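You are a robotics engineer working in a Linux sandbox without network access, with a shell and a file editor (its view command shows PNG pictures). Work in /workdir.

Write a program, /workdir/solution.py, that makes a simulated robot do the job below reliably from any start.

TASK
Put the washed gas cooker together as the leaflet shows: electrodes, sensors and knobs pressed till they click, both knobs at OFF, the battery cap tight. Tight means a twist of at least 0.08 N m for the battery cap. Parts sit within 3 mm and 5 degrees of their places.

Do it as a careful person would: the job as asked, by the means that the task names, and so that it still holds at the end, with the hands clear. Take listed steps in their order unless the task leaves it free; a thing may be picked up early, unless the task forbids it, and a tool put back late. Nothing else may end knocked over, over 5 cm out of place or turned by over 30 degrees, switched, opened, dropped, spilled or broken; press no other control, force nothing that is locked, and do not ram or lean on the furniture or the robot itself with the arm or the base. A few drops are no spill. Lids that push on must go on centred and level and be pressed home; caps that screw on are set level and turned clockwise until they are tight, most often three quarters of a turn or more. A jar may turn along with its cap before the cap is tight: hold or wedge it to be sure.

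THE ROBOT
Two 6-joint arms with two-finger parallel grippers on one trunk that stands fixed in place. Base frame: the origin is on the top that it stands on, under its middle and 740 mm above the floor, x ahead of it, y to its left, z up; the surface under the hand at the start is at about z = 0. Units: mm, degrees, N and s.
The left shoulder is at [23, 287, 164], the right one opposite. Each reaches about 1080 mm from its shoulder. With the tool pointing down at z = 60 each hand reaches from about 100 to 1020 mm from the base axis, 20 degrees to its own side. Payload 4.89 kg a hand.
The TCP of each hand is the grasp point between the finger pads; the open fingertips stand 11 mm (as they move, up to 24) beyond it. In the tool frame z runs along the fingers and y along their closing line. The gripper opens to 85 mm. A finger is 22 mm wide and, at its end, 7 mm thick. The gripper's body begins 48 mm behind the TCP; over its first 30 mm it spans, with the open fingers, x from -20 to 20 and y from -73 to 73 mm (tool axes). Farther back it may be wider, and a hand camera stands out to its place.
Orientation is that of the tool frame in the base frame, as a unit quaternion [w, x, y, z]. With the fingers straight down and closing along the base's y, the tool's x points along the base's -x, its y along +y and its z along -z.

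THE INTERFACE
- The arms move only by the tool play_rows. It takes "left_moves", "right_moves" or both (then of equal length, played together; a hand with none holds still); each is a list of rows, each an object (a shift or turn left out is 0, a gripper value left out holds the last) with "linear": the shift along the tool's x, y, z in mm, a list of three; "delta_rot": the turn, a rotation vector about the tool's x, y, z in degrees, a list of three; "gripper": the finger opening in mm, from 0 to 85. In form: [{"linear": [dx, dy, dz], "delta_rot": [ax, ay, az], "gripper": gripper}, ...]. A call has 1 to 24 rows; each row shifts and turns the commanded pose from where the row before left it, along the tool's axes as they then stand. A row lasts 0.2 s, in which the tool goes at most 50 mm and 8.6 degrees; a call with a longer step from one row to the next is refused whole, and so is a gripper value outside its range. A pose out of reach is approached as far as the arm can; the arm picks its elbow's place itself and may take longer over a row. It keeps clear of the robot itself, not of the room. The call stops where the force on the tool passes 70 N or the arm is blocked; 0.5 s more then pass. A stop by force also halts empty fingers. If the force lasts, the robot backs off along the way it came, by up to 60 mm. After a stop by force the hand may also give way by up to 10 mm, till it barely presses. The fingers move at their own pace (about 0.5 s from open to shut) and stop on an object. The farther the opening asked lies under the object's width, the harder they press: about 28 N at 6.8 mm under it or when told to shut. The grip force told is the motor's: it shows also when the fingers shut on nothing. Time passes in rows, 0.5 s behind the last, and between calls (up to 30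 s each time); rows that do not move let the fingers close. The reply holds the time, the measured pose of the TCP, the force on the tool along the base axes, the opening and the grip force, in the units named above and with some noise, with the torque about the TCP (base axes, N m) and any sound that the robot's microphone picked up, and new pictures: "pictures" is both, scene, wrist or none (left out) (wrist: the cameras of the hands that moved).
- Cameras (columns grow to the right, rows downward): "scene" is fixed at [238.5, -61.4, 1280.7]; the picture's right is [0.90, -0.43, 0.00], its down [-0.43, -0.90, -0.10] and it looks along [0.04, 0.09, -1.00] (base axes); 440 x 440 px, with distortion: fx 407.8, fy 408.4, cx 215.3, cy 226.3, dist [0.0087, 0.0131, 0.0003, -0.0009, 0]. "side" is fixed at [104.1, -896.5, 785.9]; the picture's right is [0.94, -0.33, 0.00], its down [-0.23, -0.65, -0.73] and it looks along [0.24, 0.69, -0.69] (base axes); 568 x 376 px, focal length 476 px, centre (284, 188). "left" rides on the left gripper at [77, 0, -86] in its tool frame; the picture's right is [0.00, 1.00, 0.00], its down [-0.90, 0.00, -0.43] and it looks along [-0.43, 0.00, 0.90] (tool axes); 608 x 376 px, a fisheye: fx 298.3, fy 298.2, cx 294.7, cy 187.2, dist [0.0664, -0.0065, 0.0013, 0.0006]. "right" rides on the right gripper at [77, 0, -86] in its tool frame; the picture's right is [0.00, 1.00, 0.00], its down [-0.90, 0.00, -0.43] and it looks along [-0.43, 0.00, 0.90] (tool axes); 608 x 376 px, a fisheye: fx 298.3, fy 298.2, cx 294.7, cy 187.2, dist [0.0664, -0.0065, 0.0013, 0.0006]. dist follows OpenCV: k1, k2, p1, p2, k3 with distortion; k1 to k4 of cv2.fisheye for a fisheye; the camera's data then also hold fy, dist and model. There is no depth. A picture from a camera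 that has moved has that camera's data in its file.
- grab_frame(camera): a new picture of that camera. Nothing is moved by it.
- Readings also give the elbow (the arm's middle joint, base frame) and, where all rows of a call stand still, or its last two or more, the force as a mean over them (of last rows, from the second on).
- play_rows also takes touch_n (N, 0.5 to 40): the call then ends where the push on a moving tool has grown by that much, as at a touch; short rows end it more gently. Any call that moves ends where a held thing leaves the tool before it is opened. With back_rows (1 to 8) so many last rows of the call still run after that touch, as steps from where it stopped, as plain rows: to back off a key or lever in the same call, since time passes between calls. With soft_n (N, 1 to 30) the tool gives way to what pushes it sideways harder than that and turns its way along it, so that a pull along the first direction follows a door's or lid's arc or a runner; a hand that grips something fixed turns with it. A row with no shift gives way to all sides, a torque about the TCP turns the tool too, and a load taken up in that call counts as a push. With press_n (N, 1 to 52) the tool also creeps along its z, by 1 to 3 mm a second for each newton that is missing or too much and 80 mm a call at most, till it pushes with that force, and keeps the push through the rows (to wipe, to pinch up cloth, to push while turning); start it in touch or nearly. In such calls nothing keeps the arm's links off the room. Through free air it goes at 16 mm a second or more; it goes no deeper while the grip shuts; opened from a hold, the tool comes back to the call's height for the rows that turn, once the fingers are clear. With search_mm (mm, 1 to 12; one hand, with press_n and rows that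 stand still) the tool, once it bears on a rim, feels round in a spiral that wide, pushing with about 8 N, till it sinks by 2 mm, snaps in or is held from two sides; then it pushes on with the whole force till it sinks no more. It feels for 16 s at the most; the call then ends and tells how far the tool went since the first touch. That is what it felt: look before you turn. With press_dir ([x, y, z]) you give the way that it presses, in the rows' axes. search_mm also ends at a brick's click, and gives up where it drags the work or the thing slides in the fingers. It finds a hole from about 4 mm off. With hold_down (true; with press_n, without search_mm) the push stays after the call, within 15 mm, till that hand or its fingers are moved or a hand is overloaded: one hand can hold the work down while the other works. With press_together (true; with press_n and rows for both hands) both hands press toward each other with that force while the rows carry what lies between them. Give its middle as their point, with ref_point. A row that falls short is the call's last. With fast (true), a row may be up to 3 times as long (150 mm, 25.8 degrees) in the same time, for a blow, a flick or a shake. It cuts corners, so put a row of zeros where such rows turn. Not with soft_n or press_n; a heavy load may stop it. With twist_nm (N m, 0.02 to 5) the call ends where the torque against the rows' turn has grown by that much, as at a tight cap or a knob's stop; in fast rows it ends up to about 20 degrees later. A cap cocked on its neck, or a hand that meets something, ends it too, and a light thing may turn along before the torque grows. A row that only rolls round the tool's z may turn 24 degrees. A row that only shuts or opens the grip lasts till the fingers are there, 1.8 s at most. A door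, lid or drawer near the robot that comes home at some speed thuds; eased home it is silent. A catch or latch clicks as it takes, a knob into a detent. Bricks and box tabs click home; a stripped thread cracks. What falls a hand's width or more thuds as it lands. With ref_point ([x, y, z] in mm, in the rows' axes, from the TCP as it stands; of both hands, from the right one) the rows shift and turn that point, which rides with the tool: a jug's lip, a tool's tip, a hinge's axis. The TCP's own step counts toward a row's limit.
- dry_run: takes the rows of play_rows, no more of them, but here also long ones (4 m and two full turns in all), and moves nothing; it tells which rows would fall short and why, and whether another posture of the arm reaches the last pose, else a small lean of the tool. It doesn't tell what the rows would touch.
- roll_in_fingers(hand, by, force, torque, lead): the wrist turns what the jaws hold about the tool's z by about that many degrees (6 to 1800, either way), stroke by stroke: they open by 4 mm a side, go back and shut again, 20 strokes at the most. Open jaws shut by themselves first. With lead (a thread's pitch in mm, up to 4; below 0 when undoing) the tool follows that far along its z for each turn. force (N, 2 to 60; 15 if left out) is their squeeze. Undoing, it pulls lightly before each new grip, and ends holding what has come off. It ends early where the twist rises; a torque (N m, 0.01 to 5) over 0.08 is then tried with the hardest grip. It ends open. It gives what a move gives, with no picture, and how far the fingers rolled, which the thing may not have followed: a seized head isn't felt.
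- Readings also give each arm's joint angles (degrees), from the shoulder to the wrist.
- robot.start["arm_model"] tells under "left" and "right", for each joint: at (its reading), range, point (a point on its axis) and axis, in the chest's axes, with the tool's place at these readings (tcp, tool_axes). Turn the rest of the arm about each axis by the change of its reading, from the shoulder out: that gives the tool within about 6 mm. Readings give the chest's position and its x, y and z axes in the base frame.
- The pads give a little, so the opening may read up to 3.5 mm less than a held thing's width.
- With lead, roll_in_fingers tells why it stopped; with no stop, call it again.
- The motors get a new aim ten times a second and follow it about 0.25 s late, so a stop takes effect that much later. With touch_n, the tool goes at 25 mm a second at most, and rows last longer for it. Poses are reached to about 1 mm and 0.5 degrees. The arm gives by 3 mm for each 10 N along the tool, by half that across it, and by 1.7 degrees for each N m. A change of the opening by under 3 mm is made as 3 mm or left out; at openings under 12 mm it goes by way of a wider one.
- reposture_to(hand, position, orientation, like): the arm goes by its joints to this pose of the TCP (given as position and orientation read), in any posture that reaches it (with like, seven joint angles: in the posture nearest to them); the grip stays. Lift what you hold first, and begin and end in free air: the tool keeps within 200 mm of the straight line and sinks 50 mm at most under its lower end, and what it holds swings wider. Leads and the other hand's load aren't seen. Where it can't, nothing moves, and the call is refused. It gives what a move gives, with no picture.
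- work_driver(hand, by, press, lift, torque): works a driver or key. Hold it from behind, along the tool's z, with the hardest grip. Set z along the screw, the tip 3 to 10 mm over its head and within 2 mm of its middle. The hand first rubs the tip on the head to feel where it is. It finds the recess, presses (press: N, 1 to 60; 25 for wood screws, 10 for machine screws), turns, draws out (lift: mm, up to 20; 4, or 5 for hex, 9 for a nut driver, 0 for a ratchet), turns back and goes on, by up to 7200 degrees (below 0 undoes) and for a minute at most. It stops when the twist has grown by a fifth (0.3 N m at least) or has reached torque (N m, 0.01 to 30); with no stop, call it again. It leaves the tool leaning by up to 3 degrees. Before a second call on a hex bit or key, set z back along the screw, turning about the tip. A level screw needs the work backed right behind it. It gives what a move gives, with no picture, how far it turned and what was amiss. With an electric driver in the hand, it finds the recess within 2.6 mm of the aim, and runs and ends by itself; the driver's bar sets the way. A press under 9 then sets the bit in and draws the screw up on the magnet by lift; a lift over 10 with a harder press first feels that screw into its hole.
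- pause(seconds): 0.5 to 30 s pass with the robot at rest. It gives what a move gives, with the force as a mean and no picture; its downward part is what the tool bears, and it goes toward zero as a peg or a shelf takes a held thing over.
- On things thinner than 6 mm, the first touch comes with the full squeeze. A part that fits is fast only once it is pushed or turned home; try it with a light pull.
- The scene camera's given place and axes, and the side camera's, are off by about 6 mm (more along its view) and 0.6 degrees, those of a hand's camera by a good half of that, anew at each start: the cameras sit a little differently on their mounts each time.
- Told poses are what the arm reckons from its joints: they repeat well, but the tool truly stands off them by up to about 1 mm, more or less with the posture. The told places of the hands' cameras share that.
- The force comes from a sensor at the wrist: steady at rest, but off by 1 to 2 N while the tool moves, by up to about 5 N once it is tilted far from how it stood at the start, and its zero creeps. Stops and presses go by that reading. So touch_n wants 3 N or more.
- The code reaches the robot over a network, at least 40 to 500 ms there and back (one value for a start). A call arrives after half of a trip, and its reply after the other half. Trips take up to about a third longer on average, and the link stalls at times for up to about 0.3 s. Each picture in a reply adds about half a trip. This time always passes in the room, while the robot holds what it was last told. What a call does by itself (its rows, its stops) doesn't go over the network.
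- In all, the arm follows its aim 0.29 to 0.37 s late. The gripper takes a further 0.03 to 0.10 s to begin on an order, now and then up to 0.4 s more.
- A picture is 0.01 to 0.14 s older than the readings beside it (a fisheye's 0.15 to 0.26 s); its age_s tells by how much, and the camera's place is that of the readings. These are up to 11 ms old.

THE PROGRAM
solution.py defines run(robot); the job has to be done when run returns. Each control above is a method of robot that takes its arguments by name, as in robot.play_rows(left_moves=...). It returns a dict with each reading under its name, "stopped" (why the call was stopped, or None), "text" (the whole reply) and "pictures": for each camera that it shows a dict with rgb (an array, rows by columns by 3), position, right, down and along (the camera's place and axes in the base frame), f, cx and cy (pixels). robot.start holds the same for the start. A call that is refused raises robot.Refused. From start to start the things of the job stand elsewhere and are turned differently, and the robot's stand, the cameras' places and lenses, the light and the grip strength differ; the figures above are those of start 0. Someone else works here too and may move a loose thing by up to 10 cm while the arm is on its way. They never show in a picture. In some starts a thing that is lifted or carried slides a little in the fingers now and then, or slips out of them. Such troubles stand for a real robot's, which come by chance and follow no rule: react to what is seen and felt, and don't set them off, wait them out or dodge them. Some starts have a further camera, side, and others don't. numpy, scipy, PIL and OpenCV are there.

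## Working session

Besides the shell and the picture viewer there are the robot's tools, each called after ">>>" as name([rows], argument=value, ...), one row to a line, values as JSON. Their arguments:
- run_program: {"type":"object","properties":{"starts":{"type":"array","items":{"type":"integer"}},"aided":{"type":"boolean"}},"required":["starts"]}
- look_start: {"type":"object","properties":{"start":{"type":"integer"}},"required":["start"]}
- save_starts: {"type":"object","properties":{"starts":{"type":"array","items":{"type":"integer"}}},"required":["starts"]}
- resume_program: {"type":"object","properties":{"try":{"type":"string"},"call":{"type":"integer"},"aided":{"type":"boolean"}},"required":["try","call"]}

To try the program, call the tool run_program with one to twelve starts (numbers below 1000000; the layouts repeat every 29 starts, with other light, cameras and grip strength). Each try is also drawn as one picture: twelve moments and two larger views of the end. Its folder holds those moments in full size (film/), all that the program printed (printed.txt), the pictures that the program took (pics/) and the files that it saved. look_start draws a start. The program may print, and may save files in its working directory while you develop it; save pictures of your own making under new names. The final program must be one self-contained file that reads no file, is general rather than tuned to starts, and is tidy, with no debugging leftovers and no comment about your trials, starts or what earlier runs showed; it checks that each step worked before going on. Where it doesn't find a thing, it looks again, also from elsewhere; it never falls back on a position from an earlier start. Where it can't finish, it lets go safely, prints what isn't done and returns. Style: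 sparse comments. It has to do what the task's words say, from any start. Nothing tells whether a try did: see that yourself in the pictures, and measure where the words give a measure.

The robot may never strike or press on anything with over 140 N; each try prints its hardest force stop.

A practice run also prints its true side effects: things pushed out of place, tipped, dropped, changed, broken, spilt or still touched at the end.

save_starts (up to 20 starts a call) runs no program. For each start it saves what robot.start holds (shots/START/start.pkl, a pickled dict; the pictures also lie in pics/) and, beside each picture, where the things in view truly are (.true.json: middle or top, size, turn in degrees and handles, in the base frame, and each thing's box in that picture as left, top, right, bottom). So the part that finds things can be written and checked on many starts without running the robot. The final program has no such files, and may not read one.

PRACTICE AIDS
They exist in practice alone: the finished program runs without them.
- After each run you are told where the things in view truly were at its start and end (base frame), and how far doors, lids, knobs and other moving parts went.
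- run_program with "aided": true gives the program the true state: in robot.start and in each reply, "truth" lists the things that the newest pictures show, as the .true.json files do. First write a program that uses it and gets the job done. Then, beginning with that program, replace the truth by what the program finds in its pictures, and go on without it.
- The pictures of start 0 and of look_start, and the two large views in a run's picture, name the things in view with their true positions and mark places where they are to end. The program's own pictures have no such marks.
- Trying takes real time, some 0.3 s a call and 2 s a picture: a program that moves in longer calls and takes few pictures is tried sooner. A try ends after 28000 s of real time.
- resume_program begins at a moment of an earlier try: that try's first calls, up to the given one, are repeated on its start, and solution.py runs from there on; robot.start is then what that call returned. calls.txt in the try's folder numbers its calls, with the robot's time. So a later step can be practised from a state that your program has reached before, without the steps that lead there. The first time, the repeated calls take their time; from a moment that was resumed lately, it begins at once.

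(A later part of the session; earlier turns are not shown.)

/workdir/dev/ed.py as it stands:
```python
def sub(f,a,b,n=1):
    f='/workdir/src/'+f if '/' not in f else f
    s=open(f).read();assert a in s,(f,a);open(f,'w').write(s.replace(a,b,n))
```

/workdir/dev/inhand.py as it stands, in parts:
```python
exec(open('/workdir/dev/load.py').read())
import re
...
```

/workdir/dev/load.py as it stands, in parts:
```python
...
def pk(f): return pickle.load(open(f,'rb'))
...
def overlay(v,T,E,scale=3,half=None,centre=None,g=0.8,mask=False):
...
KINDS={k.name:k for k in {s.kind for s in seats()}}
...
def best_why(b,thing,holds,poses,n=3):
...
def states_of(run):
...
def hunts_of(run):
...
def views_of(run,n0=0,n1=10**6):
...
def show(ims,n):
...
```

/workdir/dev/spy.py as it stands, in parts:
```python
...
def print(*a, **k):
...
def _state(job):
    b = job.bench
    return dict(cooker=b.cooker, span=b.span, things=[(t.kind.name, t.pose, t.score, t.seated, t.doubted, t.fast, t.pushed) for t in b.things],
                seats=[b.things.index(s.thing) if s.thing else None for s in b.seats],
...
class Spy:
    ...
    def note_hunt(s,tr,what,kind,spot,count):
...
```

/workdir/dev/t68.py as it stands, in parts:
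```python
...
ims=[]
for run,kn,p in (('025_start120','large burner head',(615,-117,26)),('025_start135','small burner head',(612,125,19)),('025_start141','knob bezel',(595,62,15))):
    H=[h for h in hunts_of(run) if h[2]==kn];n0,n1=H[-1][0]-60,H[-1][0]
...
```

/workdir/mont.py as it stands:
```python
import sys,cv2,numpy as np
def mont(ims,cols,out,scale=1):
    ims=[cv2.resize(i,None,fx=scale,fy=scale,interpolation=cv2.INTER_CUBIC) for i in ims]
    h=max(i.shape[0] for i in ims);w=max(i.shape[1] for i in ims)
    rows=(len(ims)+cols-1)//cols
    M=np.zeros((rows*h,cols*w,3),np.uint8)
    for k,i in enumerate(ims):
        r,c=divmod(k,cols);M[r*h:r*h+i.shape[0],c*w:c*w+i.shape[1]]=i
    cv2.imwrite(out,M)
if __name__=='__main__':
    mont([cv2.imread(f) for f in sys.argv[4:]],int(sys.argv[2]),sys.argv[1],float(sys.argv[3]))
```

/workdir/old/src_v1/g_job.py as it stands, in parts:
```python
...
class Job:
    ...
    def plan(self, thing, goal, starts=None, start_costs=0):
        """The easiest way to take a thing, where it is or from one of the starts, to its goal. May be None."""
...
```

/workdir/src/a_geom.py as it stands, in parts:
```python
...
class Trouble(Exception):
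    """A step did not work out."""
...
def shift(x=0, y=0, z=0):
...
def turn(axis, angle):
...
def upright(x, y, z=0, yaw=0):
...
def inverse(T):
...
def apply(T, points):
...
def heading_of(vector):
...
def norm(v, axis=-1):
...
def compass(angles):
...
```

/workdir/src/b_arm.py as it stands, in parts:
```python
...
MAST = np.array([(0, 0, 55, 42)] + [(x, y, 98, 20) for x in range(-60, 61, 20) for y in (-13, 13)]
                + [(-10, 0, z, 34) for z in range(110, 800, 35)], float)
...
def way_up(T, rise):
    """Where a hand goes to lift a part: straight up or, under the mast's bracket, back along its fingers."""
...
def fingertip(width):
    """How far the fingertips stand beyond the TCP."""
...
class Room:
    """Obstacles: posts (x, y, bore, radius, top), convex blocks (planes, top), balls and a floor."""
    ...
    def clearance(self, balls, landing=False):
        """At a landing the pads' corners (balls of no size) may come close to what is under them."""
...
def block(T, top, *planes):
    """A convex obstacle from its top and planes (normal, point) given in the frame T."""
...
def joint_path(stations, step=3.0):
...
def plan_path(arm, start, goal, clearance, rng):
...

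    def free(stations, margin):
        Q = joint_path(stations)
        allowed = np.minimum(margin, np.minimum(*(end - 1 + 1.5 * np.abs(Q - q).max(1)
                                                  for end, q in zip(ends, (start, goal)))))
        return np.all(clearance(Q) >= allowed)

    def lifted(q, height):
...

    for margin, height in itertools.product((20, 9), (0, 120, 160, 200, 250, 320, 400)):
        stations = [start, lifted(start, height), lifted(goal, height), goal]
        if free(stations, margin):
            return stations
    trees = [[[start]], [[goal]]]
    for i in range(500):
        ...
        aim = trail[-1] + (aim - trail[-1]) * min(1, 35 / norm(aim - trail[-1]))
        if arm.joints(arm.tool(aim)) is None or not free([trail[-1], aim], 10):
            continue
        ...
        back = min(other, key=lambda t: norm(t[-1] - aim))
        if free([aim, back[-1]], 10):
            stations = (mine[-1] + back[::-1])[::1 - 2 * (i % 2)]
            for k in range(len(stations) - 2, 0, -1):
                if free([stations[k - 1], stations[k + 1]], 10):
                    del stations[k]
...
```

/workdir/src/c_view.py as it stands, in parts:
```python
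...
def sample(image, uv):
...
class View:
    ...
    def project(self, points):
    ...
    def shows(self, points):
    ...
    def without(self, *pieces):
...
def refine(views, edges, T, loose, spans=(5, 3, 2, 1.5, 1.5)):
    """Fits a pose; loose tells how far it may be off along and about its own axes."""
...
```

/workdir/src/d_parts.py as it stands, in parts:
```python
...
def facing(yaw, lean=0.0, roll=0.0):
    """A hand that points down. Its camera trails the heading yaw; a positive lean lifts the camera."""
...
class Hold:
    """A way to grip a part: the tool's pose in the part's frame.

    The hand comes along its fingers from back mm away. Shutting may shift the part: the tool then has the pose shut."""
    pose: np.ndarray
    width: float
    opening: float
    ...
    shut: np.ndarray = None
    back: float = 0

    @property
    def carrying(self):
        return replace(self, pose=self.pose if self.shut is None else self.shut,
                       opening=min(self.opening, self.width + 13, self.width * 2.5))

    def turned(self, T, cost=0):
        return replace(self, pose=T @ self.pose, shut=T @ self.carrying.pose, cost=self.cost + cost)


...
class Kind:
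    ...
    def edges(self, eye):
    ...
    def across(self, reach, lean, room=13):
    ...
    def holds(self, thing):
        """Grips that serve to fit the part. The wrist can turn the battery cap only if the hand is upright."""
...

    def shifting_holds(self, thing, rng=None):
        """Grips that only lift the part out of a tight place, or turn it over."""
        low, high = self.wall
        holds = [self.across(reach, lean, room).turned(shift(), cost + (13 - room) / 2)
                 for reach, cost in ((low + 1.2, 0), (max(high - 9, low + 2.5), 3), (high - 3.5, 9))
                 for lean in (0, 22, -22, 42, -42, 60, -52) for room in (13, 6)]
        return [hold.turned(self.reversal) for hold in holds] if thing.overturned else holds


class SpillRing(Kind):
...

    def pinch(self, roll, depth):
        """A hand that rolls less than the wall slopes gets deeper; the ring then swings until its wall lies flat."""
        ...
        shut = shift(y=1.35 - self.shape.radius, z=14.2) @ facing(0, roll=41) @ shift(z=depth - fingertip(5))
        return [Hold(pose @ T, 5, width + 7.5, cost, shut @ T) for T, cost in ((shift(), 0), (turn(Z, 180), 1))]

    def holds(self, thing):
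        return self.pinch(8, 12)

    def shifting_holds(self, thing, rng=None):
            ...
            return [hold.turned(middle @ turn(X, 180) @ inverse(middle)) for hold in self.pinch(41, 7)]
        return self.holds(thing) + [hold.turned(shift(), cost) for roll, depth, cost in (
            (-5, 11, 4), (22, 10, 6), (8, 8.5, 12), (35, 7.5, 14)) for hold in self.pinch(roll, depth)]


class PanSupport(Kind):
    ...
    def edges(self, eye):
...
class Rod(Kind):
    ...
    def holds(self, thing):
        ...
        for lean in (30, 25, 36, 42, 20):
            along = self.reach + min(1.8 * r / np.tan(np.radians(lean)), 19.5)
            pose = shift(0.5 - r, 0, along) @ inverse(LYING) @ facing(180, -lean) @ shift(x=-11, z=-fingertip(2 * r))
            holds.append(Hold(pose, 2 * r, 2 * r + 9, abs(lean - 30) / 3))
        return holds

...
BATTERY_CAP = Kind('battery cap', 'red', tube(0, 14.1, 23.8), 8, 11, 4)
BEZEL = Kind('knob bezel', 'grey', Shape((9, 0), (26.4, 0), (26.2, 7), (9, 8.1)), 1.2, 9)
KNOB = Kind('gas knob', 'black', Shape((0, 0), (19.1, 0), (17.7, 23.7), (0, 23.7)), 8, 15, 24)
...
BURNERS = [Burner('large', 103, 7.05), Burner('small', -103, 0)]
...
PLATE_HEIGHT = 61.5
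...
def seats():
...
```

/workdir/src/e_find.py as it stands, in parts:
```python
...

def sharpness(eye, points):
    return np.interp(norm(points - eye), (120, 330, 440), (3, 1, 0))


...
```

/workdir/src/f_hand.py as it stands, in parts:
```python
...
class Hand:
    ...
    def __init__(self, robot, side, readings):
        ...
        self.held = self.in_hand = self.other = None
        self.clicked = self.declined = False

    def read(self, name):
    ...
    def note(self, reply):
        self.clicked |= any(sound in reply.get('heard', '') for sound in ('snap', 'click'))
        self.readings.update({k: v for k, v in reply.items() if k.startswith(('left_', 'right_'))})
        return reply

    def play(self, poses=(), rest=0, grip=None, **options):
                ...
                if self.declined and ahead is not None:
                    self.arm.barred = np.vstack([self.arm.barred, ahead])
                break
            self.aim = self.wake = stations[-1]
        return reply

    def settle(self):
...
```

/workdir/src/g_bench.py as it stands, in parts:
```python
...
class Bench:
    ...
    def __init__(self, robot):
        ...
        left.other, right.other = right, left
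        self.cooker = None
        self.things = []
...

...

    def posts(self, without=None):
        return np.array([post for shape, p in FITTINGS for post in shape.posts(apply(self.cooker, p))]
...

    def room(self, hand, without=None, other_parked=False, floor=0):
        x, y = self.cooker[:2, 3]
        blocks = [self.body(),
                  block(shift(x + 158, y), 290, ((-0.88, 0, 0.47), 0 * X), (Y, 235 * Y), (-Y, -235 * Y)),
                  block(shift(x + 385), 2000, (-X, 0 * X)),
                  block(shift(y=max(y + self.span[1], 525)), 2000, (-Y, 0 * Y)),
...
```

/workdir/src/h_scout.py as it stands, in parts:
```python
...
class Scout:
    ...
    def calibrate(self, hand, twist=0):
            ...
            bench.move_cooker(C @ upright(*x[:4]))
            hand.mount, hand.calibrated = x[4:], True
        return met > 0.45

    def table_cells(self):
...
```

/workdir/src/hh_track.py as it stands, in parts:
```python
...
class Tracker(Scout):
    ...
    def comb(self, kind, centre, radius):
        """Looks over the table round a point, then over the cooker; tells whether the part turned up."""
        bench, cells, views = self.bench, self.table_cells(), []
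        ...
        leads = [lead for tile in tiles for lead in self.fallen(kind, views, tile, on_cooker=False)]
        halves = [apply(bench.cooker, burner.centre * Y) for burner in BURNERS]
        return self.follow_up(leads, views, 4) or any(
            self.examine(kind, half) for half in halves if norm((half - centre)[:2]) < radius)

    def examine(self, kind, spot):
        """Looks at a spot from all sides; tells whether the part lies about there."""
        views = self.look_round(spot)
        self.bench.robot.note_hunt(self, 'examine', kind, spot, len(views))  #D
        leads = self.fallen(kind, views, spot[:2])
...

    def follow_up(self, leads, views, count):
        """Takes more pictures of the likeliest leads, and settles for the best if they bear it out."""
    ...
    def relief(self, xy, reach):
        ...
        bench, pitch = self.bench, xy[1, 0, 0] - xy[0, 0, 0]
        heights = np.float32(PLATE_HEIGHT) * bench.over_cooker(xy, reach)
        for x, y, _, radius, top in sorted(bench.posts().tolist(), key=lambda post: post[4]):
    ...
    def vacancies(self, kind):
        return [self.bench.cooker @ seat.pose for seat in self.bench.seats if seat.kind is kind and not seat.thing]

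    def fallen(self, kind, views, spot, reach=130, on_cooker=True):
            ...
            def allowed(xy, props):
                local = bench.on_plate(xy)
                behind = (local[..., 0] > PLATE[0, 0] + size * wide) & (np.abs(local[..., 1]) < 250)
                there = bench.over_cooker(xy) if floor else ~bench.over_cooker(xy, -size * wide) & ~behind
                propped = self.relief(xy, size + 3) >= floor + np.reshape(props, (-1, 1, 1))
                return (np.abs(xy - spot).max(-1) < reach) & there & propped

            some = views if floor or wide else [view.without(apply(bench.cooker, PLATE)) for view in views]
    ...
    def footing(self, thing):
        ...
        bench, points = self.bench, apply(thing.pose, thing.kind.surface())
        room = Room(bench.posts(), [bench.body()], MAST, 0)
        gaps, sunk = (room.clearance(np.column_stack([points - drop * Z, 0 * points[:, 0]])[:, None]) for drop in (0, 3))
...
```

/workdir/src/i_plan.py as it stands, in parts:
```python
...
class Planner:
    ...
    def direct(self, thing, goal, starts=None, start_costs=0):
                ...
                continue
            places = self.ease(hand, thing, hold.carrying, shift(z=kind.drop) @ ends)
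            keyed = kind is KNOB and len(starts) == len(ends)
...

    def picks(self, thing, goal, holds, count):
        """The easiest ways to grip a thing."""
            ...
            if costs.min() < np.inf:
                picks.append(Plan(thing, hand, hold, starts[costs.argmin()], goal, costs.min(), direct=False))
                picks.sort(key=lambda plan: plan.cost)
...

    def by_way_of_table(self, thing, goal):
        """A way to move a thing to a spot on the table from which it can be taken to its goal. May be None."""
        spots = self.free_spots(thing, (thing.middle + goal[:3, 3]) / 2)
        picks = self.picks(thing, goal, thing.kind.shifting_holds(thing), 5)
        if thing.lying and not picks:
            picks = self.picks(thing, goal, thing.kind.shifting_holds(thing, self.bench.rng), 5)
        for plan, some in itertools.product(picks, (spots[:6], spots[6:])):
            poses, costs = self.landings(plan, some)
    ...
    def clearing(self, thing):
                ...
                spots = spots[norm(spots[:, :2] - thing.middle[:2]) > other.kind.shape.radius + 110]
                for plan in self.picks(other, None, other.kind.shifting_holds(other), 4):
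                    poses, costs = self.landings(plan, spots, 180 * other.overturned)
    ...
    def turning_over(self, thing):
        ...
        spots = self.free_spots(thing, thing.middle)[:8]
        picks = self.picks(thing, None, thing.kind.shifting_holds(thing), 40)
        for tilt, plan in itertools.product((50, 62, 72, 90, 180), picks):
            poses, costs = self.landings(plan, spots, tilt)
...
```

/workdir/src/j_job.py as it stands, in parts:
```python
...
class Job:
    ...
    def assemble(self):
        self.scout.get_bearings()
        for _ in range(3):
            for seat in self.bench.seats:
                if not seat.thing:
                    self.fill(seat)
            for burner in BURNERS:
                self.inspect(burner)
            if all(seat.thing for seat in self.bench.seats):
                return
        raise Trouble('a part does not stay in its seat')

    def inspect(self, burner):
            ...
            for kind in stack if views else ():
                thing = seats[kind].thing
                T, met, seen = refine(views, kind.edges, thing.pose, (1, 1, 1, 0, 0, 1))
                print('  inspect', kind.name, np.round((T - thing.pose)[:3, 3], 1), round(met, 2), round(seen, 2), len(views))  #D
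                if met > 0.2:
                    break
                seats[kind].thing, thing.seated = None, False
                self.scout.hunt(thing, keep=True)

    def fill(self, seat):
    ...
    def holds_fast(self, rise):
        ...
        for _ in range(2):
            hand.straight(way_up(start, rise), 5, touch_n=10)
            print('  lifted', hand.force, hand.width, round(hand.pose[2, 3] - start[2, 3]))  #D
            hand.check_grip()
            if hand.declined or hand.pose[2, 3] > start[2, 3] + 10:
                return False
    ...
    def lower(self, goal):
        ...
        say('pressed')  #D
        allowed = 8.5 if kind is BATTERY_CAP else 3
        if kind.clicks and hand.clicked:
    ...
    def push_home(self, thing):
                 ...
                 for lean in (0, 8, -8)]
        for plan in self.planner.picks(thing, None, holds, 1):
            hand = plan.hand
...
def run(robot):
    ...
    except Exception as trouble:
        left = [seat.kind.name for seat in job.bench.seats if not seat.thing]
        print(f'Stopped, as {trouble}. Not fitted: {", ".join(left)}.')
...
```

```bash
cd /workdir && cat > dev/t76.py <<'E'
import sys; sys.path.insert(0,'/workdir/dev')
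from load import *
from scipy.optimize import minimize
runs=sys.argv[1:]
ims=[]
for run in runs:
    st=states_of(run)[0];C=st[3]['cooker'];V=views_of(run,1,st[0])
    ys,ss=np.meshgrid(np.arange(-260,260,1.5),np.arange(0,330,1.5))
    def pts(p): 
        a=np.radians(p[1]);return np.stack([C[0,3]+p[0]+(ss-100)*np.sin(a)+ys*p[2]/100,C[1,3]+ys,(ss-100)*np.cos(a)+88+0*ys],-1)
    P0=pts((215,28,0));core=(abs(ys)<190)&(ss>20)&(ss<230)
    V=[v.without(apply(C,BODY)) for v in V]
    def tex(v,P):
        uv=v.project(P);g=sample(v.rgb,uv).mean(-1);m=(sample(v.free,uv)>0)&(norm(P-v.eye)<420)
        return g,m
    V=sorted(V,key=lambda v:-(tex(v,P0)[1]&core).sum())[:6]
    def cost(p,s):
        P=pts(p);G=[tex(v,P) for v in V];H=[(cv2.GaussianBlur(g,(0,0),s)-cv2.GaussianBlur(g,(0,0),s*3),m&core) for g,m in G];c=n=0
        for (a,ma),(b,mb) in itertools.combinations(H,2):
            m=ma&mb
            if m.sum()>1500: c+=np.corrcoef(a[m],b[m])[0,1]*m.sum();n+=m.sum()
        return -c/max(n,1)
    p=min(([x,28,0] for x in range(195,260,6)),key=lambda p:cost(p,3))
    for s in(2.5,1):
        r=minimize(cost,p,args=(s,),method='Nelder-Mead',options=dict(maxfev=70,initial_simplex=np.array(p)+np.vstack([np.zeros(3),np.diag([2,1.5,1.])])));p=r.x
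    foot=p[0]-88*np.tan(np.radians(p[1]))
    print(run,C[:2,3].round(),round(heading_of(C[:3,0]),1),'foot',round(foot,1),'abs',round(foot+C[0,3],1),'lean',p[1].round(1),'yaw',round(-np.degrees(p[2]/100),1),round(r.fun,2),flush=True)
    P=pts(p);G=[tex(v,P) for v in V];im=sum(g*m for g,m in G)/np.maximum(sum(m*1. for g,m in G),1)
    ims.append(cv2.cvtColor(im[::-1,::-1].astype(np.uint8),cv2.COLOR_GRAY2BGR))
show(ims,3)
E
python3 dev/t76.py 025_start116 025_start117 025_start118 025_start120 025_start122 025_start135 025_start141 025_start143 025_start139
```

```text
025_start116 [446.  11.] -1.1 foot 171.1 abs 617.0 lean 29.6 yaw 0.1 -0.93
025_start117 [432.   9.] 4.5 foot 186.8 abs 618.5 lean 30.0 yaw -0.4 -0.96
025_start118 [448. 194.] 1.8 foot 168.7 abs 616.7 lean 30.0 yaw 0.1 -0.95
025_start120 [435.   8.] 1.4 foot 177.4 abs 612.4 lean 30.1 yaw 0.1 -0.93
025_start122 [ 437. -100.] 0.1 foot 166.4 abs 603.3 lean 30.2 yaw -1.6 -0.9
025_start135 [436.  -3.] 0.8 foot 182.5 abs 618.2 lean 29.9 yaw -0.4 -0.79
025_start141 [440. -45.] 0.8 foot 172.3 abs 612.5 lean 29.8 yaw -1.8 -0.92
025_start143 [440. 213.] -0.8 foot 175.6 abs 615.6 lean 30.2 yaw 0.7 -0.82
025_start139 [443.  14.] -2.5 foot 174.5 abs 617.6 lean 29.7 yaw -0.2 -0.9
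```

View /tmp/a.png

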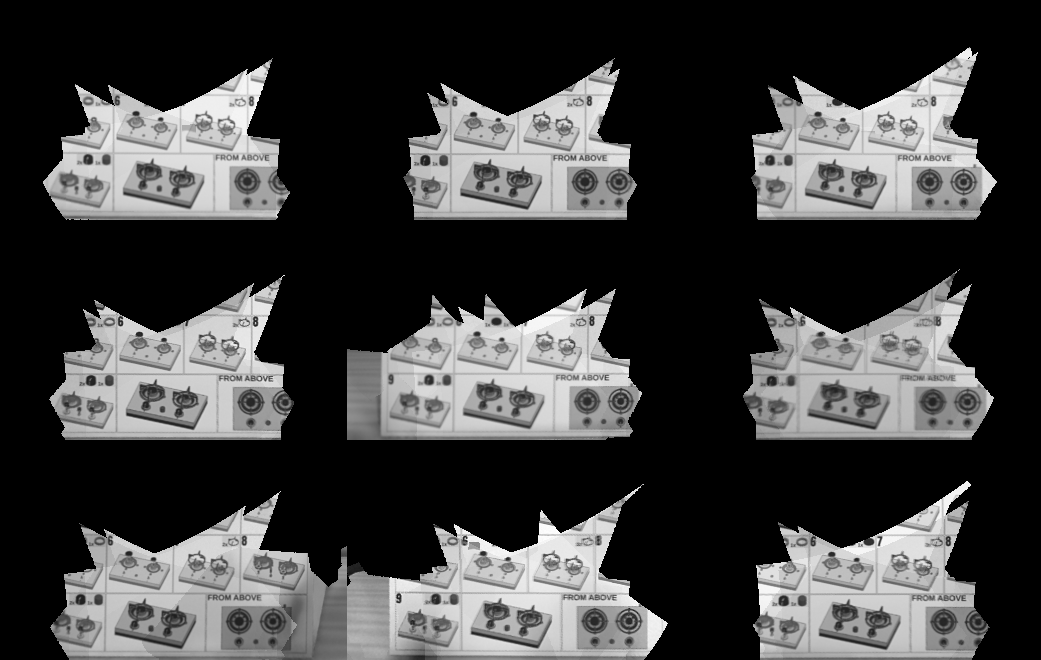

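```bash
cd /workdir && python3 - <<'E'
import sys; sys.path.insert(0,'dev')
from ed import sub
# ---- paths: the way that comes nearest to the wide margin
sub('b_arm.py','''    def free(stations, margin):
        Q = joint_path(stations)
        allowed = np.minimum(margin, np.minimum(*(end - 1 + 1.5 * np.abs(Q - q).max(1)
                                                  for end, q in zip(ends, (start, goal)))))
        return np.all(clearance(Q) >= allowed)
''','''    def shortfall(stations, margin):
        Q = joint_path(stations, 3 if margin > 15 else 1.2)
        allowed = np.minimum(*(end - 1 + 1.5 * np.abs(Q - q).max(1) for end, q in zip(ends, (start, goal))))
        return np.maximum(np.minimum(allowed, margin) - clearance(Q), 0).sum()

    def free(stations):
        return not shortfall(stations, 9)
''')
sub('b_arm.py','''    for margin, height in itertools.product((20, 9), (0, 120, 160, 200, 250, 320, 400)):
        stations = [start, lifted(start, height), lifted(goal, height), goal]
        if free(stations, margin):
            return stations
''','''    tight = []
    for height in (0, 120, 160, 200, 250, 320, 400):
        stations = [start, lifted(start, height), lifted(goal, height), goal]
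        tight.append((shortfall(stations, 20), stations))
        if not tight[-1][0]:
            return stations
    for _, stations in sorted(tight, key=lambda way: way[0]):
        if free(stations):
            return stations
''')
sub('b_arm.py','not free([trail[-1], aim], 10)','not free([trail[-1], aim])')
sub('b_arm.py','free([aim, back[-1]], 10)','free([aim, back[-1]])')
sub('b_arm.py','stations[k + 1]], 10)','stations[k + 1]])')
# ---- slips and pops
sub('f_hand.py','''        self.clicked = self.declined = False
''','''        self.clicked = self.popped = self.declined = False
''')
sub('f_hand.py','''        self.readings.update(''','''        self.popped |= 'pop' in reply.get('heard', '') and not (self.held and self.held.kind.clicks)
        self.readings.update(''')
sub('f_hand.py','''                    self.arm.barred = np.vstack([self.arm.barred, ahead])
                break
''','''                    self.arm.barred = np.vstack([self.arm.barred, ahead])
                if 'left the tool' in str(reply['stopped']):
                    self.note(self.robot.pause(seconds=0.7))  # lets the empty fingers shut
                break
''')
# ---- a lying battery is gripped well down its length, and let go above its seat
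sub('d_parts.py','''    The hand comes along its fingers from back mm away. Shutting may shift the part: the tool then has the pose shut."""
''','''    The hand comes along its fingers from back mm away. Shutting may shift the part: the tool then has the pose shut.
    If the fingers would meet the cooker, the part is let go a drop above its seat."""
''')
sub('d_parts.py','''    back: float = 0

''','''    back: float = 0
    drop: float = 0

''')
sub('d_parts.py','''            along = self.reach + min(1.8 * r / np.tan(np.radians(lean)), 19.5)
''','''            cos, sin, _ = compass(lean)
            along = 39 + r * cos / sin if self is BATTERY else self.reach + min(1.8 * r * cos / sin, 19.5)
''')
sub('d_parts.py','''            holds.append(Hold(pose, 2 * r, 2 * r + 9, abs(lean - 30) / 3))
''','''            drop = (self.reach + 22 * cos - along) * (self is BATTERY)
            holds.append(Hold(pose, 2 * r, 2 * r + 9, abs(lean - 30) / 3, drop=drop))
''')
sub('i_plan.py','places = self.ease(hand, thing, hold.carrying, shift(z=kind.drop) @ ends)','places = self.ease(hand, thing, hold.carrying, shift(z=kind.drop + hold.drop) @ ends)')
sub('j_job.py','allowed = 8.5 if kind is BATTERY_CAP else 3','allowed = 8.5 if kind is BATTERY_CAP else 3 + self.plan.hold.drop')
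# ---- battery in its tube
sub('hh_track.py','''        views = self.look_round(spot)
        self.bench.robot.note_hunt(self, 'examine\'''','''        if kind is BATTERY and self.bench.over_cooker(spot) and self.battery_in_tube():
            return True
        views = self.look_round(spot)
        self.bench.robot.note_hunt(self, 'examine\'''')
sub('hh_track.py','''    def follow_up(self''','''    def battery_in_tube(self):
        """A battery that slips over its tube may slide in; only its top shows then."""
        thing = Thing(BATTERY, self.vacancies(BATTERY)[0])
        found = self.bears_out(self.look_round(thing.middle), thing, 0.55)
        if found:
            self.bench.add(thing)
        return found

    @staticmethod
    def bears_out(views, thing, least):
        """Whether the pictures show a part where it should be."""
        if not views:
            return False
        T, met, seen = refine(views, thing.edges, thing.pose, (1, 1, 1, 0, 0, 1), (3, 2, 1.5, 1.5))
        print('  bears out', thing.kind.name, np.round((T - thing.pose)[:3, 3], 1), round(met, 2), round(seen, 2), len(views))  #D
        return met > least

    def follow_up(self''')
# ---- a spill ring on the cooker is gripped level
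sub('d_parts.py','''        return self.pinch(8, 12)
''','''        """On the cooker it must not swing, or it may hook a pin."""
        if thing.pose[2, 3] < 50:
            return self.pinch(8, 12)
        return self.pinch(41, 12) + self.pinch(41, 9, 3) + self.pinch(30, 9, 9) + self.pinch(8, 12, 40)
''')
sub('d_parts.py','def pinch(self, roll, depth):','def pinch(self, roll, depth, cost=0):')
sub('d_parts.py','''        return [Hold(pose @ T, 5, width + 7.5, cost, shut @ T) for T, cost in ((shift(), 0), (turn(Z, 180), 1))]
''','''        return [Hold(pose @ T, 5, width + 7.5, cost + i, shut @ T) for i, T in enumerate((shift(), turn(Z, 180)))]
''')
sub('d_parts.py','''        return self.holds(thing) + [hold.turned(shift(), cost) for roll, depth, cost in (
            (-5, 11, 4), (22, 10, 6), (8, 8.5, 12), (35, 7.5, 14)) for hold in self.pinch(roll, depth)]
''','''        swinging = 36 * (thing.pose[2, 3] > 50)
        return self.holds(thing) + [hold for pinch in (
            (-5, 11, 4 + swinging), (22, 10, 6 + swinging), (8, 8.5, 12 + swinging), (35, 7.5, 14))
            for hold in self.pinch(*pinch)]
''')
sub('j_job.py','''            hand.straight(way_up(start, rise), 5, touch_n=10)
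''','''            reply = hand.straight(way_up(start, rise), 5, touch_n=10)
''')
sub('j_job.py','if hand.declined or hand.pose[2, 3] > start[2, 3] + 10:',"if hand.declined or not reply['stopped']:")
sub('j_job.py','''        for _ in range(3):
            for seat in self.bench.seats:
                if not seat.thing:
                    self.fill(seat)
            for burner in BURNERS:
                self.inspect(burner)
            if all(seat.thing for seat in self.bench.seats):
                return
        raise Trouble('a part does not stay in its seat')
''','''        for _ in range(40):
            if not self.bench.empty_seats:
                for burner in BURNERS:
                    self.inspect(burner)
            if not self.bench.empty_seats:
                return
            self.fill(self.bench.empty_seats[0])
            if any(hand.popped for hand in self.bench.hands):
                self.check_catches()
        raise Trouble('a part does not stay in its seat')

    def unseat(self, seat):
        thing, seat.thing = seat.thing, None
        thing.seated = thing.fast = thing.pushed = False
        self.scout.hunt(thing, keep=True)

    def check_catches(self):
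        """A pop tells that a part has been knocked out of its catch. Each is pushed home again, or else sought."""
        for hand in self.bench.hands:
            hand.popped = False
        for seat in self.bench.seats:
            if seat.thing and seat.kind.clicks:
                if self.scout.bears_out(self.scout.look_round(seat.thing.middle), seat.thing, 0.35):
                    with suppress(Trouble):
                        self.push_home(seat.thing)
                else:
                    self.unseat(seat)
''')
sub('j_job.py','''                thing = seats[kind].thing
                T, met, seen = refine(views, kind.edges, thing.pose, (1, 1, 1, 0, 0, 1))
                print('  inspect', kind.name, np.round((T - thing.pose)[:3, 3], 1), round(met, 2), round(seen, 2), len(views))  #D
                if met > 0.2:
                    break
                seats[kind].thing, thing.seated = None, False
                self.scout.hunt(thing, keep=True)
''','''                if self.scout.bears_out(views, seats[kind].thing, 0.2):
                    break
                self.unseat(seats[kind])
''')
sub('j_job.py','left = [seat.kind.name for seat in job.bench.seats if not seat.thing]','left = [seat.kind.name for seat in job.bench.empty_seats]')
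sub('g_bench.py','''    @property
    def ready_hands''','''    @property
    def empty_seats(self):
        return [seat for seat in self.seats if not seat.thing]

    @property
    def ready_hands''')
sub('hh_track.py','for seat in self.bench.seats if seat.kind is kind and not seat.thing]','for seat in self.bench.empty_seats if seat.kind is kind]')
# ---- the leaflet's stand
sub('g_bench.py','self.cooker = None','self.cooker = self.leaflet = None')
sub('g_bench.py','''    def room(self, hand, without=None, other_parked=False, floor=0):
        x, y = self.cooker[:2, 3]
        blocks = [self.body(),
                  block(shift(x + 158, y), 290, ((-0.88, 0, 0.47), 0 * X), (Y, 235 * Y), (-Y, -235 * Y)),
''','''    def stand(self, closely=True):
        """The leaflet's stand; as a rule it is given a wide berth."""
        foot = self.leaflet if closely else shift(self.cooker[0, 3] + 158, self.cooker[1, 3])
        return block(foot, 290, ((-0.87, 0, 0.5 if closely else 0.465), -X), (Y, 235 * Y), (-Y, -235 * Y))

    def room(self, hand, without=None, other_parked=False, floor=0):
        x, y = self.cooker[:2, 3]
        blocks = [self.body(), self.stand(without is not None and self.on_plate(without.middle)[0] > PLATE[0, 0] - 20),
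''')
sub('e_find.py','''def sharpness(eye''','''def find_leaflet(views, cooker):
    """The foot of the leaflet that leans back behind the cooker: where the pictures agree best on its print."""
    page = apply(turn(Y, -60), Chart((50, -190), (230, 190), 2.5).points(0))
    views = [view.without(apply(cooker, BODY)) for view in views]

    def accord(T):
        prints = []
        for view in views:
            uv = view.project(apply(T, page))
            grey = sample(view.rgb, uv).mean(-1)
            detail = cv2.GaussianBlur(grey, (0, 0), 1) - cv2.GaussianBlur(grey, (0, 0), 3)
            prints.append(sample(view.free, uv) * detail / (np.abs(detail) + 5))
        return np.square(sum(prints)).sum() - np.square(prints).sum()

    x, y = cooker[:2, 3]
    rough = max((upright(x + d, y, 0, yaw) for d in range(156, 200, 4) for yaw in (-2, 0, 2)), key=accord)
    return max((rough @ upright(d, 0, 0, yaw) for d in range(-3, 4) for yaw in (-1.4, -0.7, 0, 0.7, 1.4)), key=accord)


def sharpness(eye''')
sub('h_scout.py','''            hand.mount, hand.calibrated = x[4:], True
''','''            hand.mount, hand.calibrated = x[4:], True
            bench.leaflet = find_leaflet(views, bench.cooker) if bench.leaflet is None else bench.leaflet
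''')
E
cat > dev/t77.py <<'E'
import sys,time; sys.path.insert(0,'/workdir/dev')
from load import *
for d in sorted(glob.glob('/workdir/runs/025_*')):
    run=os.path.basename(d);st=states_of(run)[0];C=st[3]['cooker'];V=views_of(run,1,st[0]);o=[]
    for side in dict.fromkeys(v.side for v in V):
        t0=time.time();T=find_leaflet([v for v in V if v.side==side][:3],C);o+=[side,round(T[0,3]-C[0,3],1),round(heading_of(T[:3,0]),1),round(time.time()-t0,1)]
    print(run,*o)
E
python3 dev/t77.py
```

```text
025_start116 left 170.0 0.0 0.2 right 169.0 0.0 0.2
025_start117 left 186.0 -0.7 0.2 right 185.0 -0.7 0.2
025_start118 left 167.0 -0.6 0.2 right 167.0 0.0 0.2
025_start120 left 176.0 0.0 0.2 right 176.0 -0.7 0.2
025_start122 right 166.0 -1.3 0.2 left 165.0 -2.0 0.2
025_start133 left 173.0 -1.3 0.2 right 172.0 -1.4 0.2
025_start135 left 180.0 0.0 0.2 right 179.0 0.0 0.2
025_start137 left 166.0 0.0 0.2 right 166.0 0.0 0.2
025_start139 left 172.0 0.0 0.2 right 172.0 -0.7 0.2
025_start141 right 171.0 -1.3 0.2 left 171.0 -2.0 0.2
025_start143 left 176.0 0.7 0.2 right 175.0 0.7 0.2
025_start144 right 178.0 0.0 0.2 left 177.0 -2.0 0.2
```

```bash
cd /workdir && python3 - <<'E'
import sys; sys.path.insert(0,'dev')
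from ed import sub
sub('hh_track.py','''                local = bench.on_plate(xy)
                behind = (local[..., 0] > PLATE[0, 0] + size * wide) & (np.abs(local[..., 1]) < 250)
                there = bench.over_cooker(xy) if floor else ~bench.over_cooker(xy, -size * wide) & ~behind
                propped = self.relief(xy, size + 3) >= floor + np.reshape(props, (-1, 1, 1))
                return (np.abs(xy - spot).max(-1) < reach) & there & propped
''','''                there = bench.over_cooker(xy, size * wide) if floor else ~bench.over_cooker(xy, -size * wide)
                propped = self.relief(xy, size + 3) >= floor + np.reshape(props, (-1, 1, 1))
                return (np.abs(xy - spot).max(-1) < reach) & there & propped & ~bench.over_leaflet(xy, -size)
''')
sub('hh_track.py','np.float32(PLATE_HEIGHT) * bench.over_cooker(xy, reach)','np.float32(PLATE_HEIGHT) * (bench.over_cooker(xy, reach) | bench.over_leaflet(xy, reach))')
sub('hh_track.py','Room(bench.posts(), [bench.body()], MAST, 0)','Room(bench.posts(), [bench.body(), bench.stand()], MAST, 0)')
sub('g_bench.py','''    def posts(self, without=None):''','''    def over_leaflet(self, points, margin):
        local = (points[..., :2] - self.leaflet[:2, 3]) @ self.leaflet[:2, :2]
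        return (local[..., 0] > -margin) & (np.abs(local[..., 1]) < 235)

    def posts(self, without=None):''')
sub('hh_track.py','''        halves = [apply(bench.cooker, burner.centre * Y) for burner in BURNERS]
        return self.follow_up(leads, views, 4) or any(
            self.examine(kind, half) for half in halves if norm((half - centre)[:2]) < radius)
''','''        spots = apply(bench.cooker, [(x, y, 0) for x in (0, 150) for y in (110, -110)])
        return self.follow_up(leads, views, 4) or any(
            self.examine(kind, spot) for spot in spots if norm((spot - centre)[:2]) < radius)
''')
sub('hh_track.py','"""Looks over the table round a point, then over the cooker; tells whether the part turned up."""','"""Looks over the table round a point, then on and behind the cooker; tells whether the part turned up."""')
s=open('dev/load.py').read()
s+='''
_bo=bench_of
def bench_of(run,st):
    b=_bo(run,st)
    if st.get('leaflet') is not None: b.leaflet=st['leaflet'];return b
    f=glob.glob(f'/workdir/runs/{run}')[0]+'/leaflet.pkl'
    if not os.path.exists(f):
        s0=states_of(run)[0];pickle.dump(find_leaflet(views_of(run,1,min(s0[0],12))[:3],s0[3]['cooker']),open(f,'wb'))
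    b.leaflet=pk(f);return b
def job_of(b):
    job=Job.__new__(Job);job.bench=b;job.scout=Tracker(b);job.planner=Planner(b)
    for hd in b.hands: hd.readings[hd.side+'_joint angles']=np.insert(PARKED,2,0)
    return job
'''
open('dev/load.py','w').write(s)
sub('/workdir/dev/spy.py','return dict(cooker=b.cooker,','return dict(leaflet=b.leaflet, cooker=b.cooker,')
E
cat > dev/t78.py <<'E'
import sys,time; sys.path.insert(0,'/workdir/dev')
from load import *
np.set_printoptions(suppress=True)
ims=[]
for run,kn,p,n0,n1 in (('025_start120','large burner head',(615,-117,26),213,254),('025_start135','small burner head',(612,125,19),230,280),('025_start141','knob bezel',(595,62,15),310,373)):
    p=np.array(p,float);VV=views_of(run,n0-8,n1);best=None
    for h in hunts_of(run):
        if not n0<=h[0]<=n1 or h[1]!='examine': continue
        b=bench_of(run,h[5]);V=[v for v in VV if v.n<=h[0]][-h[4]:];job=job_of(b)
        print(run,h[0],h[3].round(),'part at',p,[int(v.without(apply(b.cooker,BODY)).shows(p[None])[0]) for v in V])
        F=job.scout.fallen(KINDS[kn],V,h[3][:2])
    V=[v for v in VV if norm(v.eye-p)<350]
    print('all',len(V));F=job.scout.fallen(KINDS[kn],V,p[:2],30);t=F[0]
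    W=best_views(t,[v.without(apply(b.cooker,BODY)) for v in V],4,.1,.1)
    ims+=[overlay(v,t.pose,t.kind.edges(apply(inverse(t.pose),v.eye)),2,(75,60)) for v in W]+[np.zeros((240,300,3),np.uint8)]*(4-len(W))
    b.add(t);seat=[s for s in b.empty_seats if s.kind is t.kind][0]
    pickle.dump((h[5],t.pose),open(f'/tmp/behind_{run}.pkl','wb'))
    job.scout.seek_again=lambda *a,**k:None
    try: job.choose(seat)
    except Trouble as e: print(e)
show(ims,4)
E
python3 dev/t78.py
```

```text
025_start120 213 [ 549. -133.  187.] part at [ 615. -117.   26.] [1, 1, 1, 1]
  fallen? [ 616. -117.   26.] tilt 126 0.43 [  0.65   2.4    0.63  -5.23 -16.64   0.     0.  ]
  fallen? [ 610. -114.   26.] tilt 102 0.35 [ 0.42  2.4   0.58 -3.13 -8.8   0.    0.  ]
  fallen? [608.  -2.  30.] tilt 83 0.23 [ 0.35  2.31  0.21 -3.18  1.97  0.    0.  ]
025_start120 228 [433. 111.  61.] part at [ 615. -117.   26.] [1, 0, 0, 0]
  fallen? [537. 136.  89.] tilt 44 0.23 [ 0.25  2.17  0.84 -1.91  3.66  0.    0.  ]
  fallen? [497. 120.  91.] tilt 12 0.2 [ 0.21  2.07  0.86 -2.3  -5.76  0.    0.  ]
  fallen? [542. 126.  96.] tilt 57 0.2 [ 0.25  2.4   0.8  -0.81  6.68  0.    0.  ]
025_start120 244 [437. -95.  61.] part at [ 615. -117.   26.] [0, 1, 1, 1]
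  fallen? [ 539. -106.   89.] tilt 12 0.18 [ 0.23  2.32  0.81 -3.08  6.15  0.    0.  ]
  fallen? [333.  -0.  92.] tilt 62 0.18 [ 0.24  1.61  0.56 -1.38  2.74  0.    0.  ]
  fallen? [ 566. -198.   94.] tilt 90 0.17 [ 0.29  1.29  0.53  3.57 -4.24  0.    0.  ]
all 24
  fallen? [ 612. -117.   30.] tilt 55 0.43 [  0.52   4.81   0.58  -1.56 -12.32   0.     0.  ]
  fallen? [ 612. -117.   30.] tilt 55 0.43 [  0.52   4.81   0.57  -1.56 -12.32   0.     0.  ]
  fallen? [ 614. -135.   40.] tilt 96 0.26 [ 0.33  4.81  0.51 -0.86  1.46  0.    0.  ]
  plan shift left [ 612. -117.   30.] tilt 55 13.5 58 55 [179.  -0.  20.] 50.5 [450. 308.   0.] 0
025_start135 230 [534. 106. 159.] part at [612. 125.  19.] [1, 1, 1, 1]
  fallen? [612. 125.  19.] tilt 49 0.52 [  0.56   2.4    0.85  -3.71 -10.58   0.     0.  ]
  fallen? [612. 125.  19.] tilt 49 0.5 [  0.55   2.4    0.86  -3.88 -10.4    0.     0.  ]
  fallen? [612. 125.  19.] tilt 90 0.35 [ 0.4   2.4   0.7  -3.29 -9.75  0.    0.  ]
025_start135 264 [434. 100.  62.] part at [612. 125.  19.] [1, 0, 1, 0]
  fallen? [504. 104.  86.] tilt 66 0.25 [  0.35   1.54   0.61  -4.14 -10.69   0.     0.  ]
  fallen? [515.  98.  83.] tilt 90 0.21 [ 0.29  1.43  0.65 -3.73 -9.96  0.    0.  ]
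  fallen? [529. 110.  84.] tilt 5 0.17 [ 0.18  1.93  0.81 -2.51 -8.71  0.    0.  ]
025_start135 274 [ 437. -106.   62.] part at [612. 125.  19.] [0, 0, 0, 1]
  fallen? [ 470. -111.   78.] tilt 20 0.19 [ 0.19  2.4   0.87 -8.44 -3.44  1.    0.  ]
  fallen? [ 473. -111.   77.] tilt 0 0.17 [  0.18   2.4    0.86  -5.68 -21.29   1.     0.  ]
  fallen? [ 500. -104.   92.] tilt 157 0.17 [ 0.19  1.74  0.76 -3.16 -5.29  0.    0.  ]
all 26
  fallen? [611. 124.  20.] tilt 46 0.42 [  0.46   4.81   0.81  -2.94 -11.57   0.     0.  ]
  fallen? [611. 124.  19.] tilt 44 0.41 [  0.45   4.81   0.77  -3.36 -12.17   0.     0.  ]
  fallen? [605. 125.  19.] tilt 90 0.27 [ 0.3   4.81  0.72 -2.72 -4.23  0.    0.  ]
  plan shift left [611. 124.  20.] tilt 46 13.5 44 55 [  4. 176.  16.] 48.3 [410. 277.   0.] 0
025_start141 310 [580. 121. 255.] part at [595.  62.  15.] [1, 1, 1, 1]
  fallen? [596.  62.  15.] tilt 27 0.57 [  0.68   2.39   0.97  -4.56 -10.33   0.     0.  ]
  fallen? [596.  62.  15.] tilt 27 0.57 [  0.68   2.39   0.97  -4.56 -10.33   0.     0.  ]
  fallen? [596.  62.  15.] tilt 27 0.57 [  0.68   2.39   0.97  -4.64 -10.31   0.     0.  ]
025_start141 348 [439.  58.  62.] part at [595.  62.  15.] [0, 0, 0, 0]
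  fallen? [575.  -5.  80.] tilt 90 0.25 [ 0.29  1.6   0.87 -1.77  3.58  0.    0.  ]
  fallen? [535. 100.  97.] tilt 108 0.24 [ 0.28  1.8   0.7  -2.49  1.08  0.    0.  ]
  fallen? [561.  72. 103.] tilt 7 0.16 [ 0.27  2.07  0.78 -3.92  8.93  0.    0.  ]
025_start141 363 [ 441. -148.   62.] part at [595.  62.  15.] [1, 0, 0, 0]
  fallen? [ 540. -156.  118.] tilt 22 0.25 [ 0.28  1.99  0.74 -3.06  3.49  0.    0.  ]
  fallen? [ 525. -144.  118.] tilt 45 0.23 [ 0.29  1.38  0.82 -3.61 -3.26  0.    0.  ]
  fallen? [ 522. -191.   91.] tilt 90 0.21 [ 0.27  1.43  0.73 -1.04 -2.91  0.    0.  ]
all 41
  fallen? [596.  62.  15.] tilt 26 0.58 [  0.7    4.81   0.9   -4.55 -10.33   0.     0.  ]
  fallen? [596.  62.  15.] tilt 26 0.58 [  0.7    4.81   0.9   -4.6  -10.33   0.     0.  ]
  fallen? [596.  62.  15.] tilt 26 0.56 [  0.67   4.81   0.89  -4.53 -12.44   0.     0.  ]
there is no room to grip it
```

View /tmp/a.png

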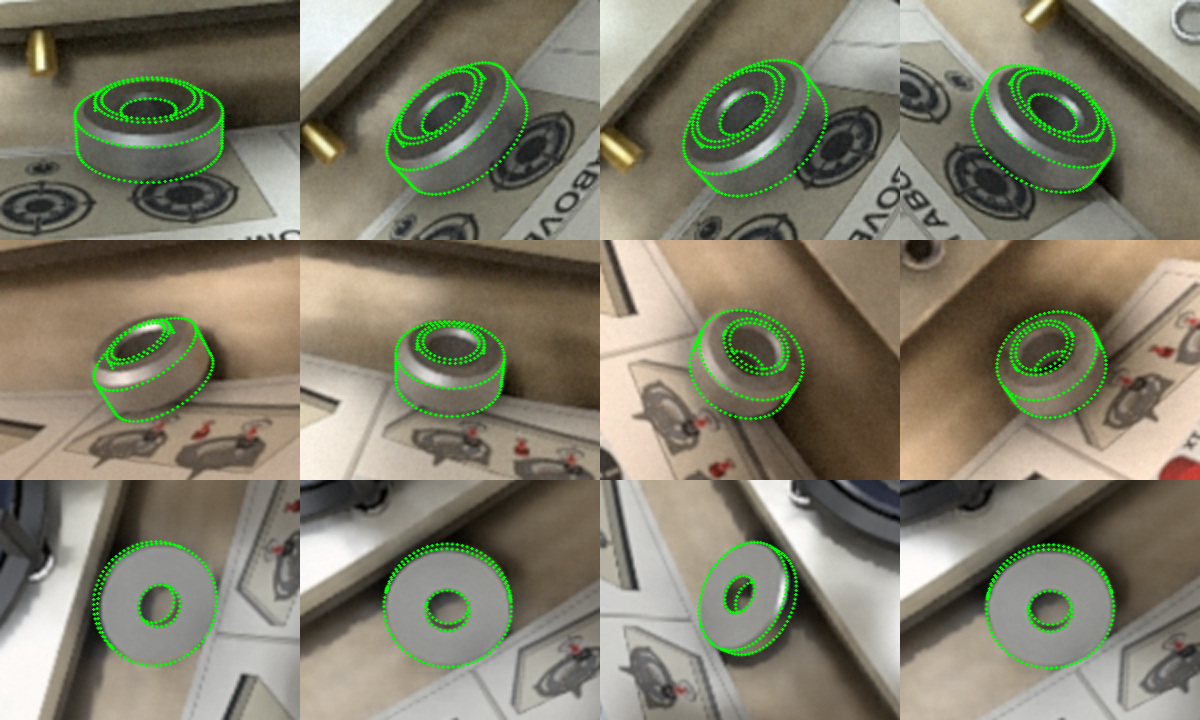

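```bash
cd /workdir && cat > dev/t79.py <<'E'
import sys,time; sys.path.insert(0,'/workdir/dev')
from load import *
np.set_printoptions(suppress=True,precision=2)
run='025_start141';st,T=pk(f'/tmp/behind_{run}.pkl');b=bench_of(run,st);job=job_of(b);t=Thing(BEZEL,T);b.add(t)
print(T,b.cooker[:3,3],b.leaflet[:3,3])
best_why(b,t,t.kind.shifting_holds(t),t.turned(),4)
print(len(job.planner.picks(t,None,t.kind.shifting_holds(t),5)))
E
python3 dev/t79.py
```

```text
[[ -0.76  -0.54   0.37 594.18]
 [  0.49  -0.84  -0.24  63.1 ]
 [  0.44   0.     0.9   11.6 ]
 [  0.     0.     0.     1.  ]] [440.11 -45.26  61.51] [611.11 -45.23   0.  ]
   left -3.1 cost 18.0 q=[ 28.  38.  86. 115. 106.  38.] hand 1.5 ball [ -6. -36.  19.   0.] at [613.9  29.1   6.6] links 40 own 395 236 81
   left -3.2 cost 12.0 q=[ 28.  38.  86. 115. 106.  38.] hand 1.4 ball [ -6. -36.  19.   0.] at [613.5  29.4   5.7] links 39 own 395 236 81
   left -3.3 cost 14.5 q=[ 28.  38.  86. 115. 106.  38.] hand 1.3 ball [ -6. -40.  17.   0.] at [614.4  25.3   7.3] links 40 own 395 236 81
   left -3.4 cost 9.0 q=[ 28.  38.  86. 115. 106.  38.] hand 1.2 ball [ -6. -36.  19.   0.] at [613.   29.7   4.6] links 38 own 395 236 81
   right -3.1 cost 18.0 q=[ 25.  38.  92. 137.  73.  17.] hand 1.5 ball [ -6. -36.  19.   0.] at [613.9  29.1   6.6] links 40 own 403 230 100
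   right -3.2 cost 12.0 q=[ 25.  38.  92. 138.  73.  17.] hand 1.4 ball [ -6. -36.  19.   0.] at [613.5  29.4   5.7] links 39 own 403 230 100
   right -3.3 cost 14.5 q=[ 25.  38.  92. 137.  73.  17.] hand 1.3 ball [ -6. -40.  17.   0.] at [614.4  25.3   7.3] links 40 own 403 230 100
   right -3.4 cost 9.0 q=[ 25.  38.  92. 138.  73.  18.] hand 1.2 ball [ -6. -36.  19.   0.] at [613.   29.7   4.6] links 38 own 403 230 100
0
```

```bash
cd /workdir && python3 - <<'E'
import sys; sys.path.insert(0,'dev')
from ed import sub
sub('d_parts.py','''    def shifting_holds(self, thing, rng=None):
        """Grips that only lift the part out of a tight place, or turn it over."""
        low, high = self.wall
        holds = [self.across(reach, lean, room).turned(shift(), cost + (13 - room) / 2)
                 for reach, cost in ((low + 1.2, 0), (max(high - 9, low + 2.5), 3), (high - 3.5, 9))
                 for lean in (0, 22, -22, 42, -42, 60, -52) for room in (13, 6)]
''','''    def askew(self, lean, roll, aside, depth):
        """A grip that holds the middle of the wall aside of the pads' middle; shutting takes out the roll."""
        width, (cos, sin, _) = 2 * self.shape.radius, compass(abs(roll))
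        pose, shut = (shift(z=np.mean(self.wall)) @ facing(0, lean, angle)
                      @ shift(x=aside, z=depth + sin * width / 2 - fingertip(width)) for angle in (roll, 0))
        return Hold(pose, width, width * cos + np.ptp(self.wall) * sin + 6, 12 + abs(roll) / 3 + abs(aside) / 2, shut)

    def shifting_holds(self, thing, rng=None):
        """Grips that only lift the part out of a tight place, or turn it over. With rng, they are drawn at random."""
        low, high = self.wall
        holds = [self.across(reach, lean, room).turned(shift(), cost + (13 - room) / 2)
                 for reach, cost in ((low + 1.2, 0), (max(high - 9, low + 2.5), 3), (high - 3.5, 9))
                 for lean in (0, 22, -22, 42, -42, 60, -52) for room in (13, 6)]
        if rng:
            holds = [self.askew(*grip) for grip in rng.uniform((-95, -12, -9, 1), (95, 12, 9, 5), (250, 4))]
''')
sub('i_plan.py','''    def by_way_of_table(self''','''    def lifts(self, thing, count):
        """Ways to grip a thing that is only to be moved; in a tight place, odd ones are tried too."""
        return (self.picks(thing, thing.kind.shifting_holds(thing), count)
                or self.picks(thing, thing.kind.shifting_holds(thing, self.bench.rng), count))

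    def by_way_of_table(self''')
sub('i_plan.py','''        picks = self.picks(thing, goal, thing.kind.shifting_holds(thing), 5)
        if thing.lying and not picks:
            picks = self.picks(thing, goal, thing.kind.shifting_holds(thing, self.bench.rng), 5)
        for plan, some in itertools.product(picks, (spots[:6], spots[6:])):''','''        for plan, some in itertools.product(self.lifts(thing, 5), (spots[:6], spots[6:])):''')
sub('i_plan.py','def picks(self, thing, goal, holds, count):','def picks(self, thing, holds, count):')
sub('i_plan.py','starts[costs.argmin()], goal, costs.min(), direct=False)','starts[costs.argmin()], None, costs.min(), direct=False)')
sub('i_plan.py','self.picks(other, None, other.kind.shifting_holds(other), 4)','self.picks(other, other.kind.shifting_holds(other), 4)')
sub('i_plan.py','''        picks = self.picks(thing, None, thing.kind.shifting_holds(thing), 40)
        for tilt, plan in itertools.product((50, 62, 72, 90, 180), picks):''','''        for tilt, plan in itertools.product((50, 62, 72, 90, 180), self.lifts(thing, 40)):''')
sub('j_job.py','self.planner.picks(thing, None, holds, 1)','self.planner.picks(thing, holds, 1)')
E
cat > dev/t79.py <<'E'
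import sys,time; sys.path.insert(0,'/workdir/dev')
from load import *
np.set_printoptions(suppress=True,precision=2)
run='025_start141';st,T=pk(f'/tmp/behind_{run}.pkl')
for T in (T,T@BEZEL.reversal):
  b=bench_of(run,st);job=job_of(b);t=Thing(BEZEL,T);b.add(t)
  job.scout.seek_again=lambda *a,**k:None
  for i in range(4):
    t0=time.time()
    try: p=job.choose(b.seats[14]);print(job.planner.margin,time.time()-t0);break
    except Trouble as e: print(e,time.time()-t0)
E
python3 dev/t79.py
```

```text
  plan shift right [596.  62.  15.] tilt 26 12.8 53 55 [  13. -174.  -30.] 39.9 [527. 256.  20.] 50
0.8 95.97521591186523
there is no room to grip it 44.51444149017334
  plan shift right [595.  62.  14.] tilt 154 12.8 53 55 [  13. -174.  -30.] 39.9 [530. 255.   8.] 180
0.10000000000000009 47.89757299423218
```

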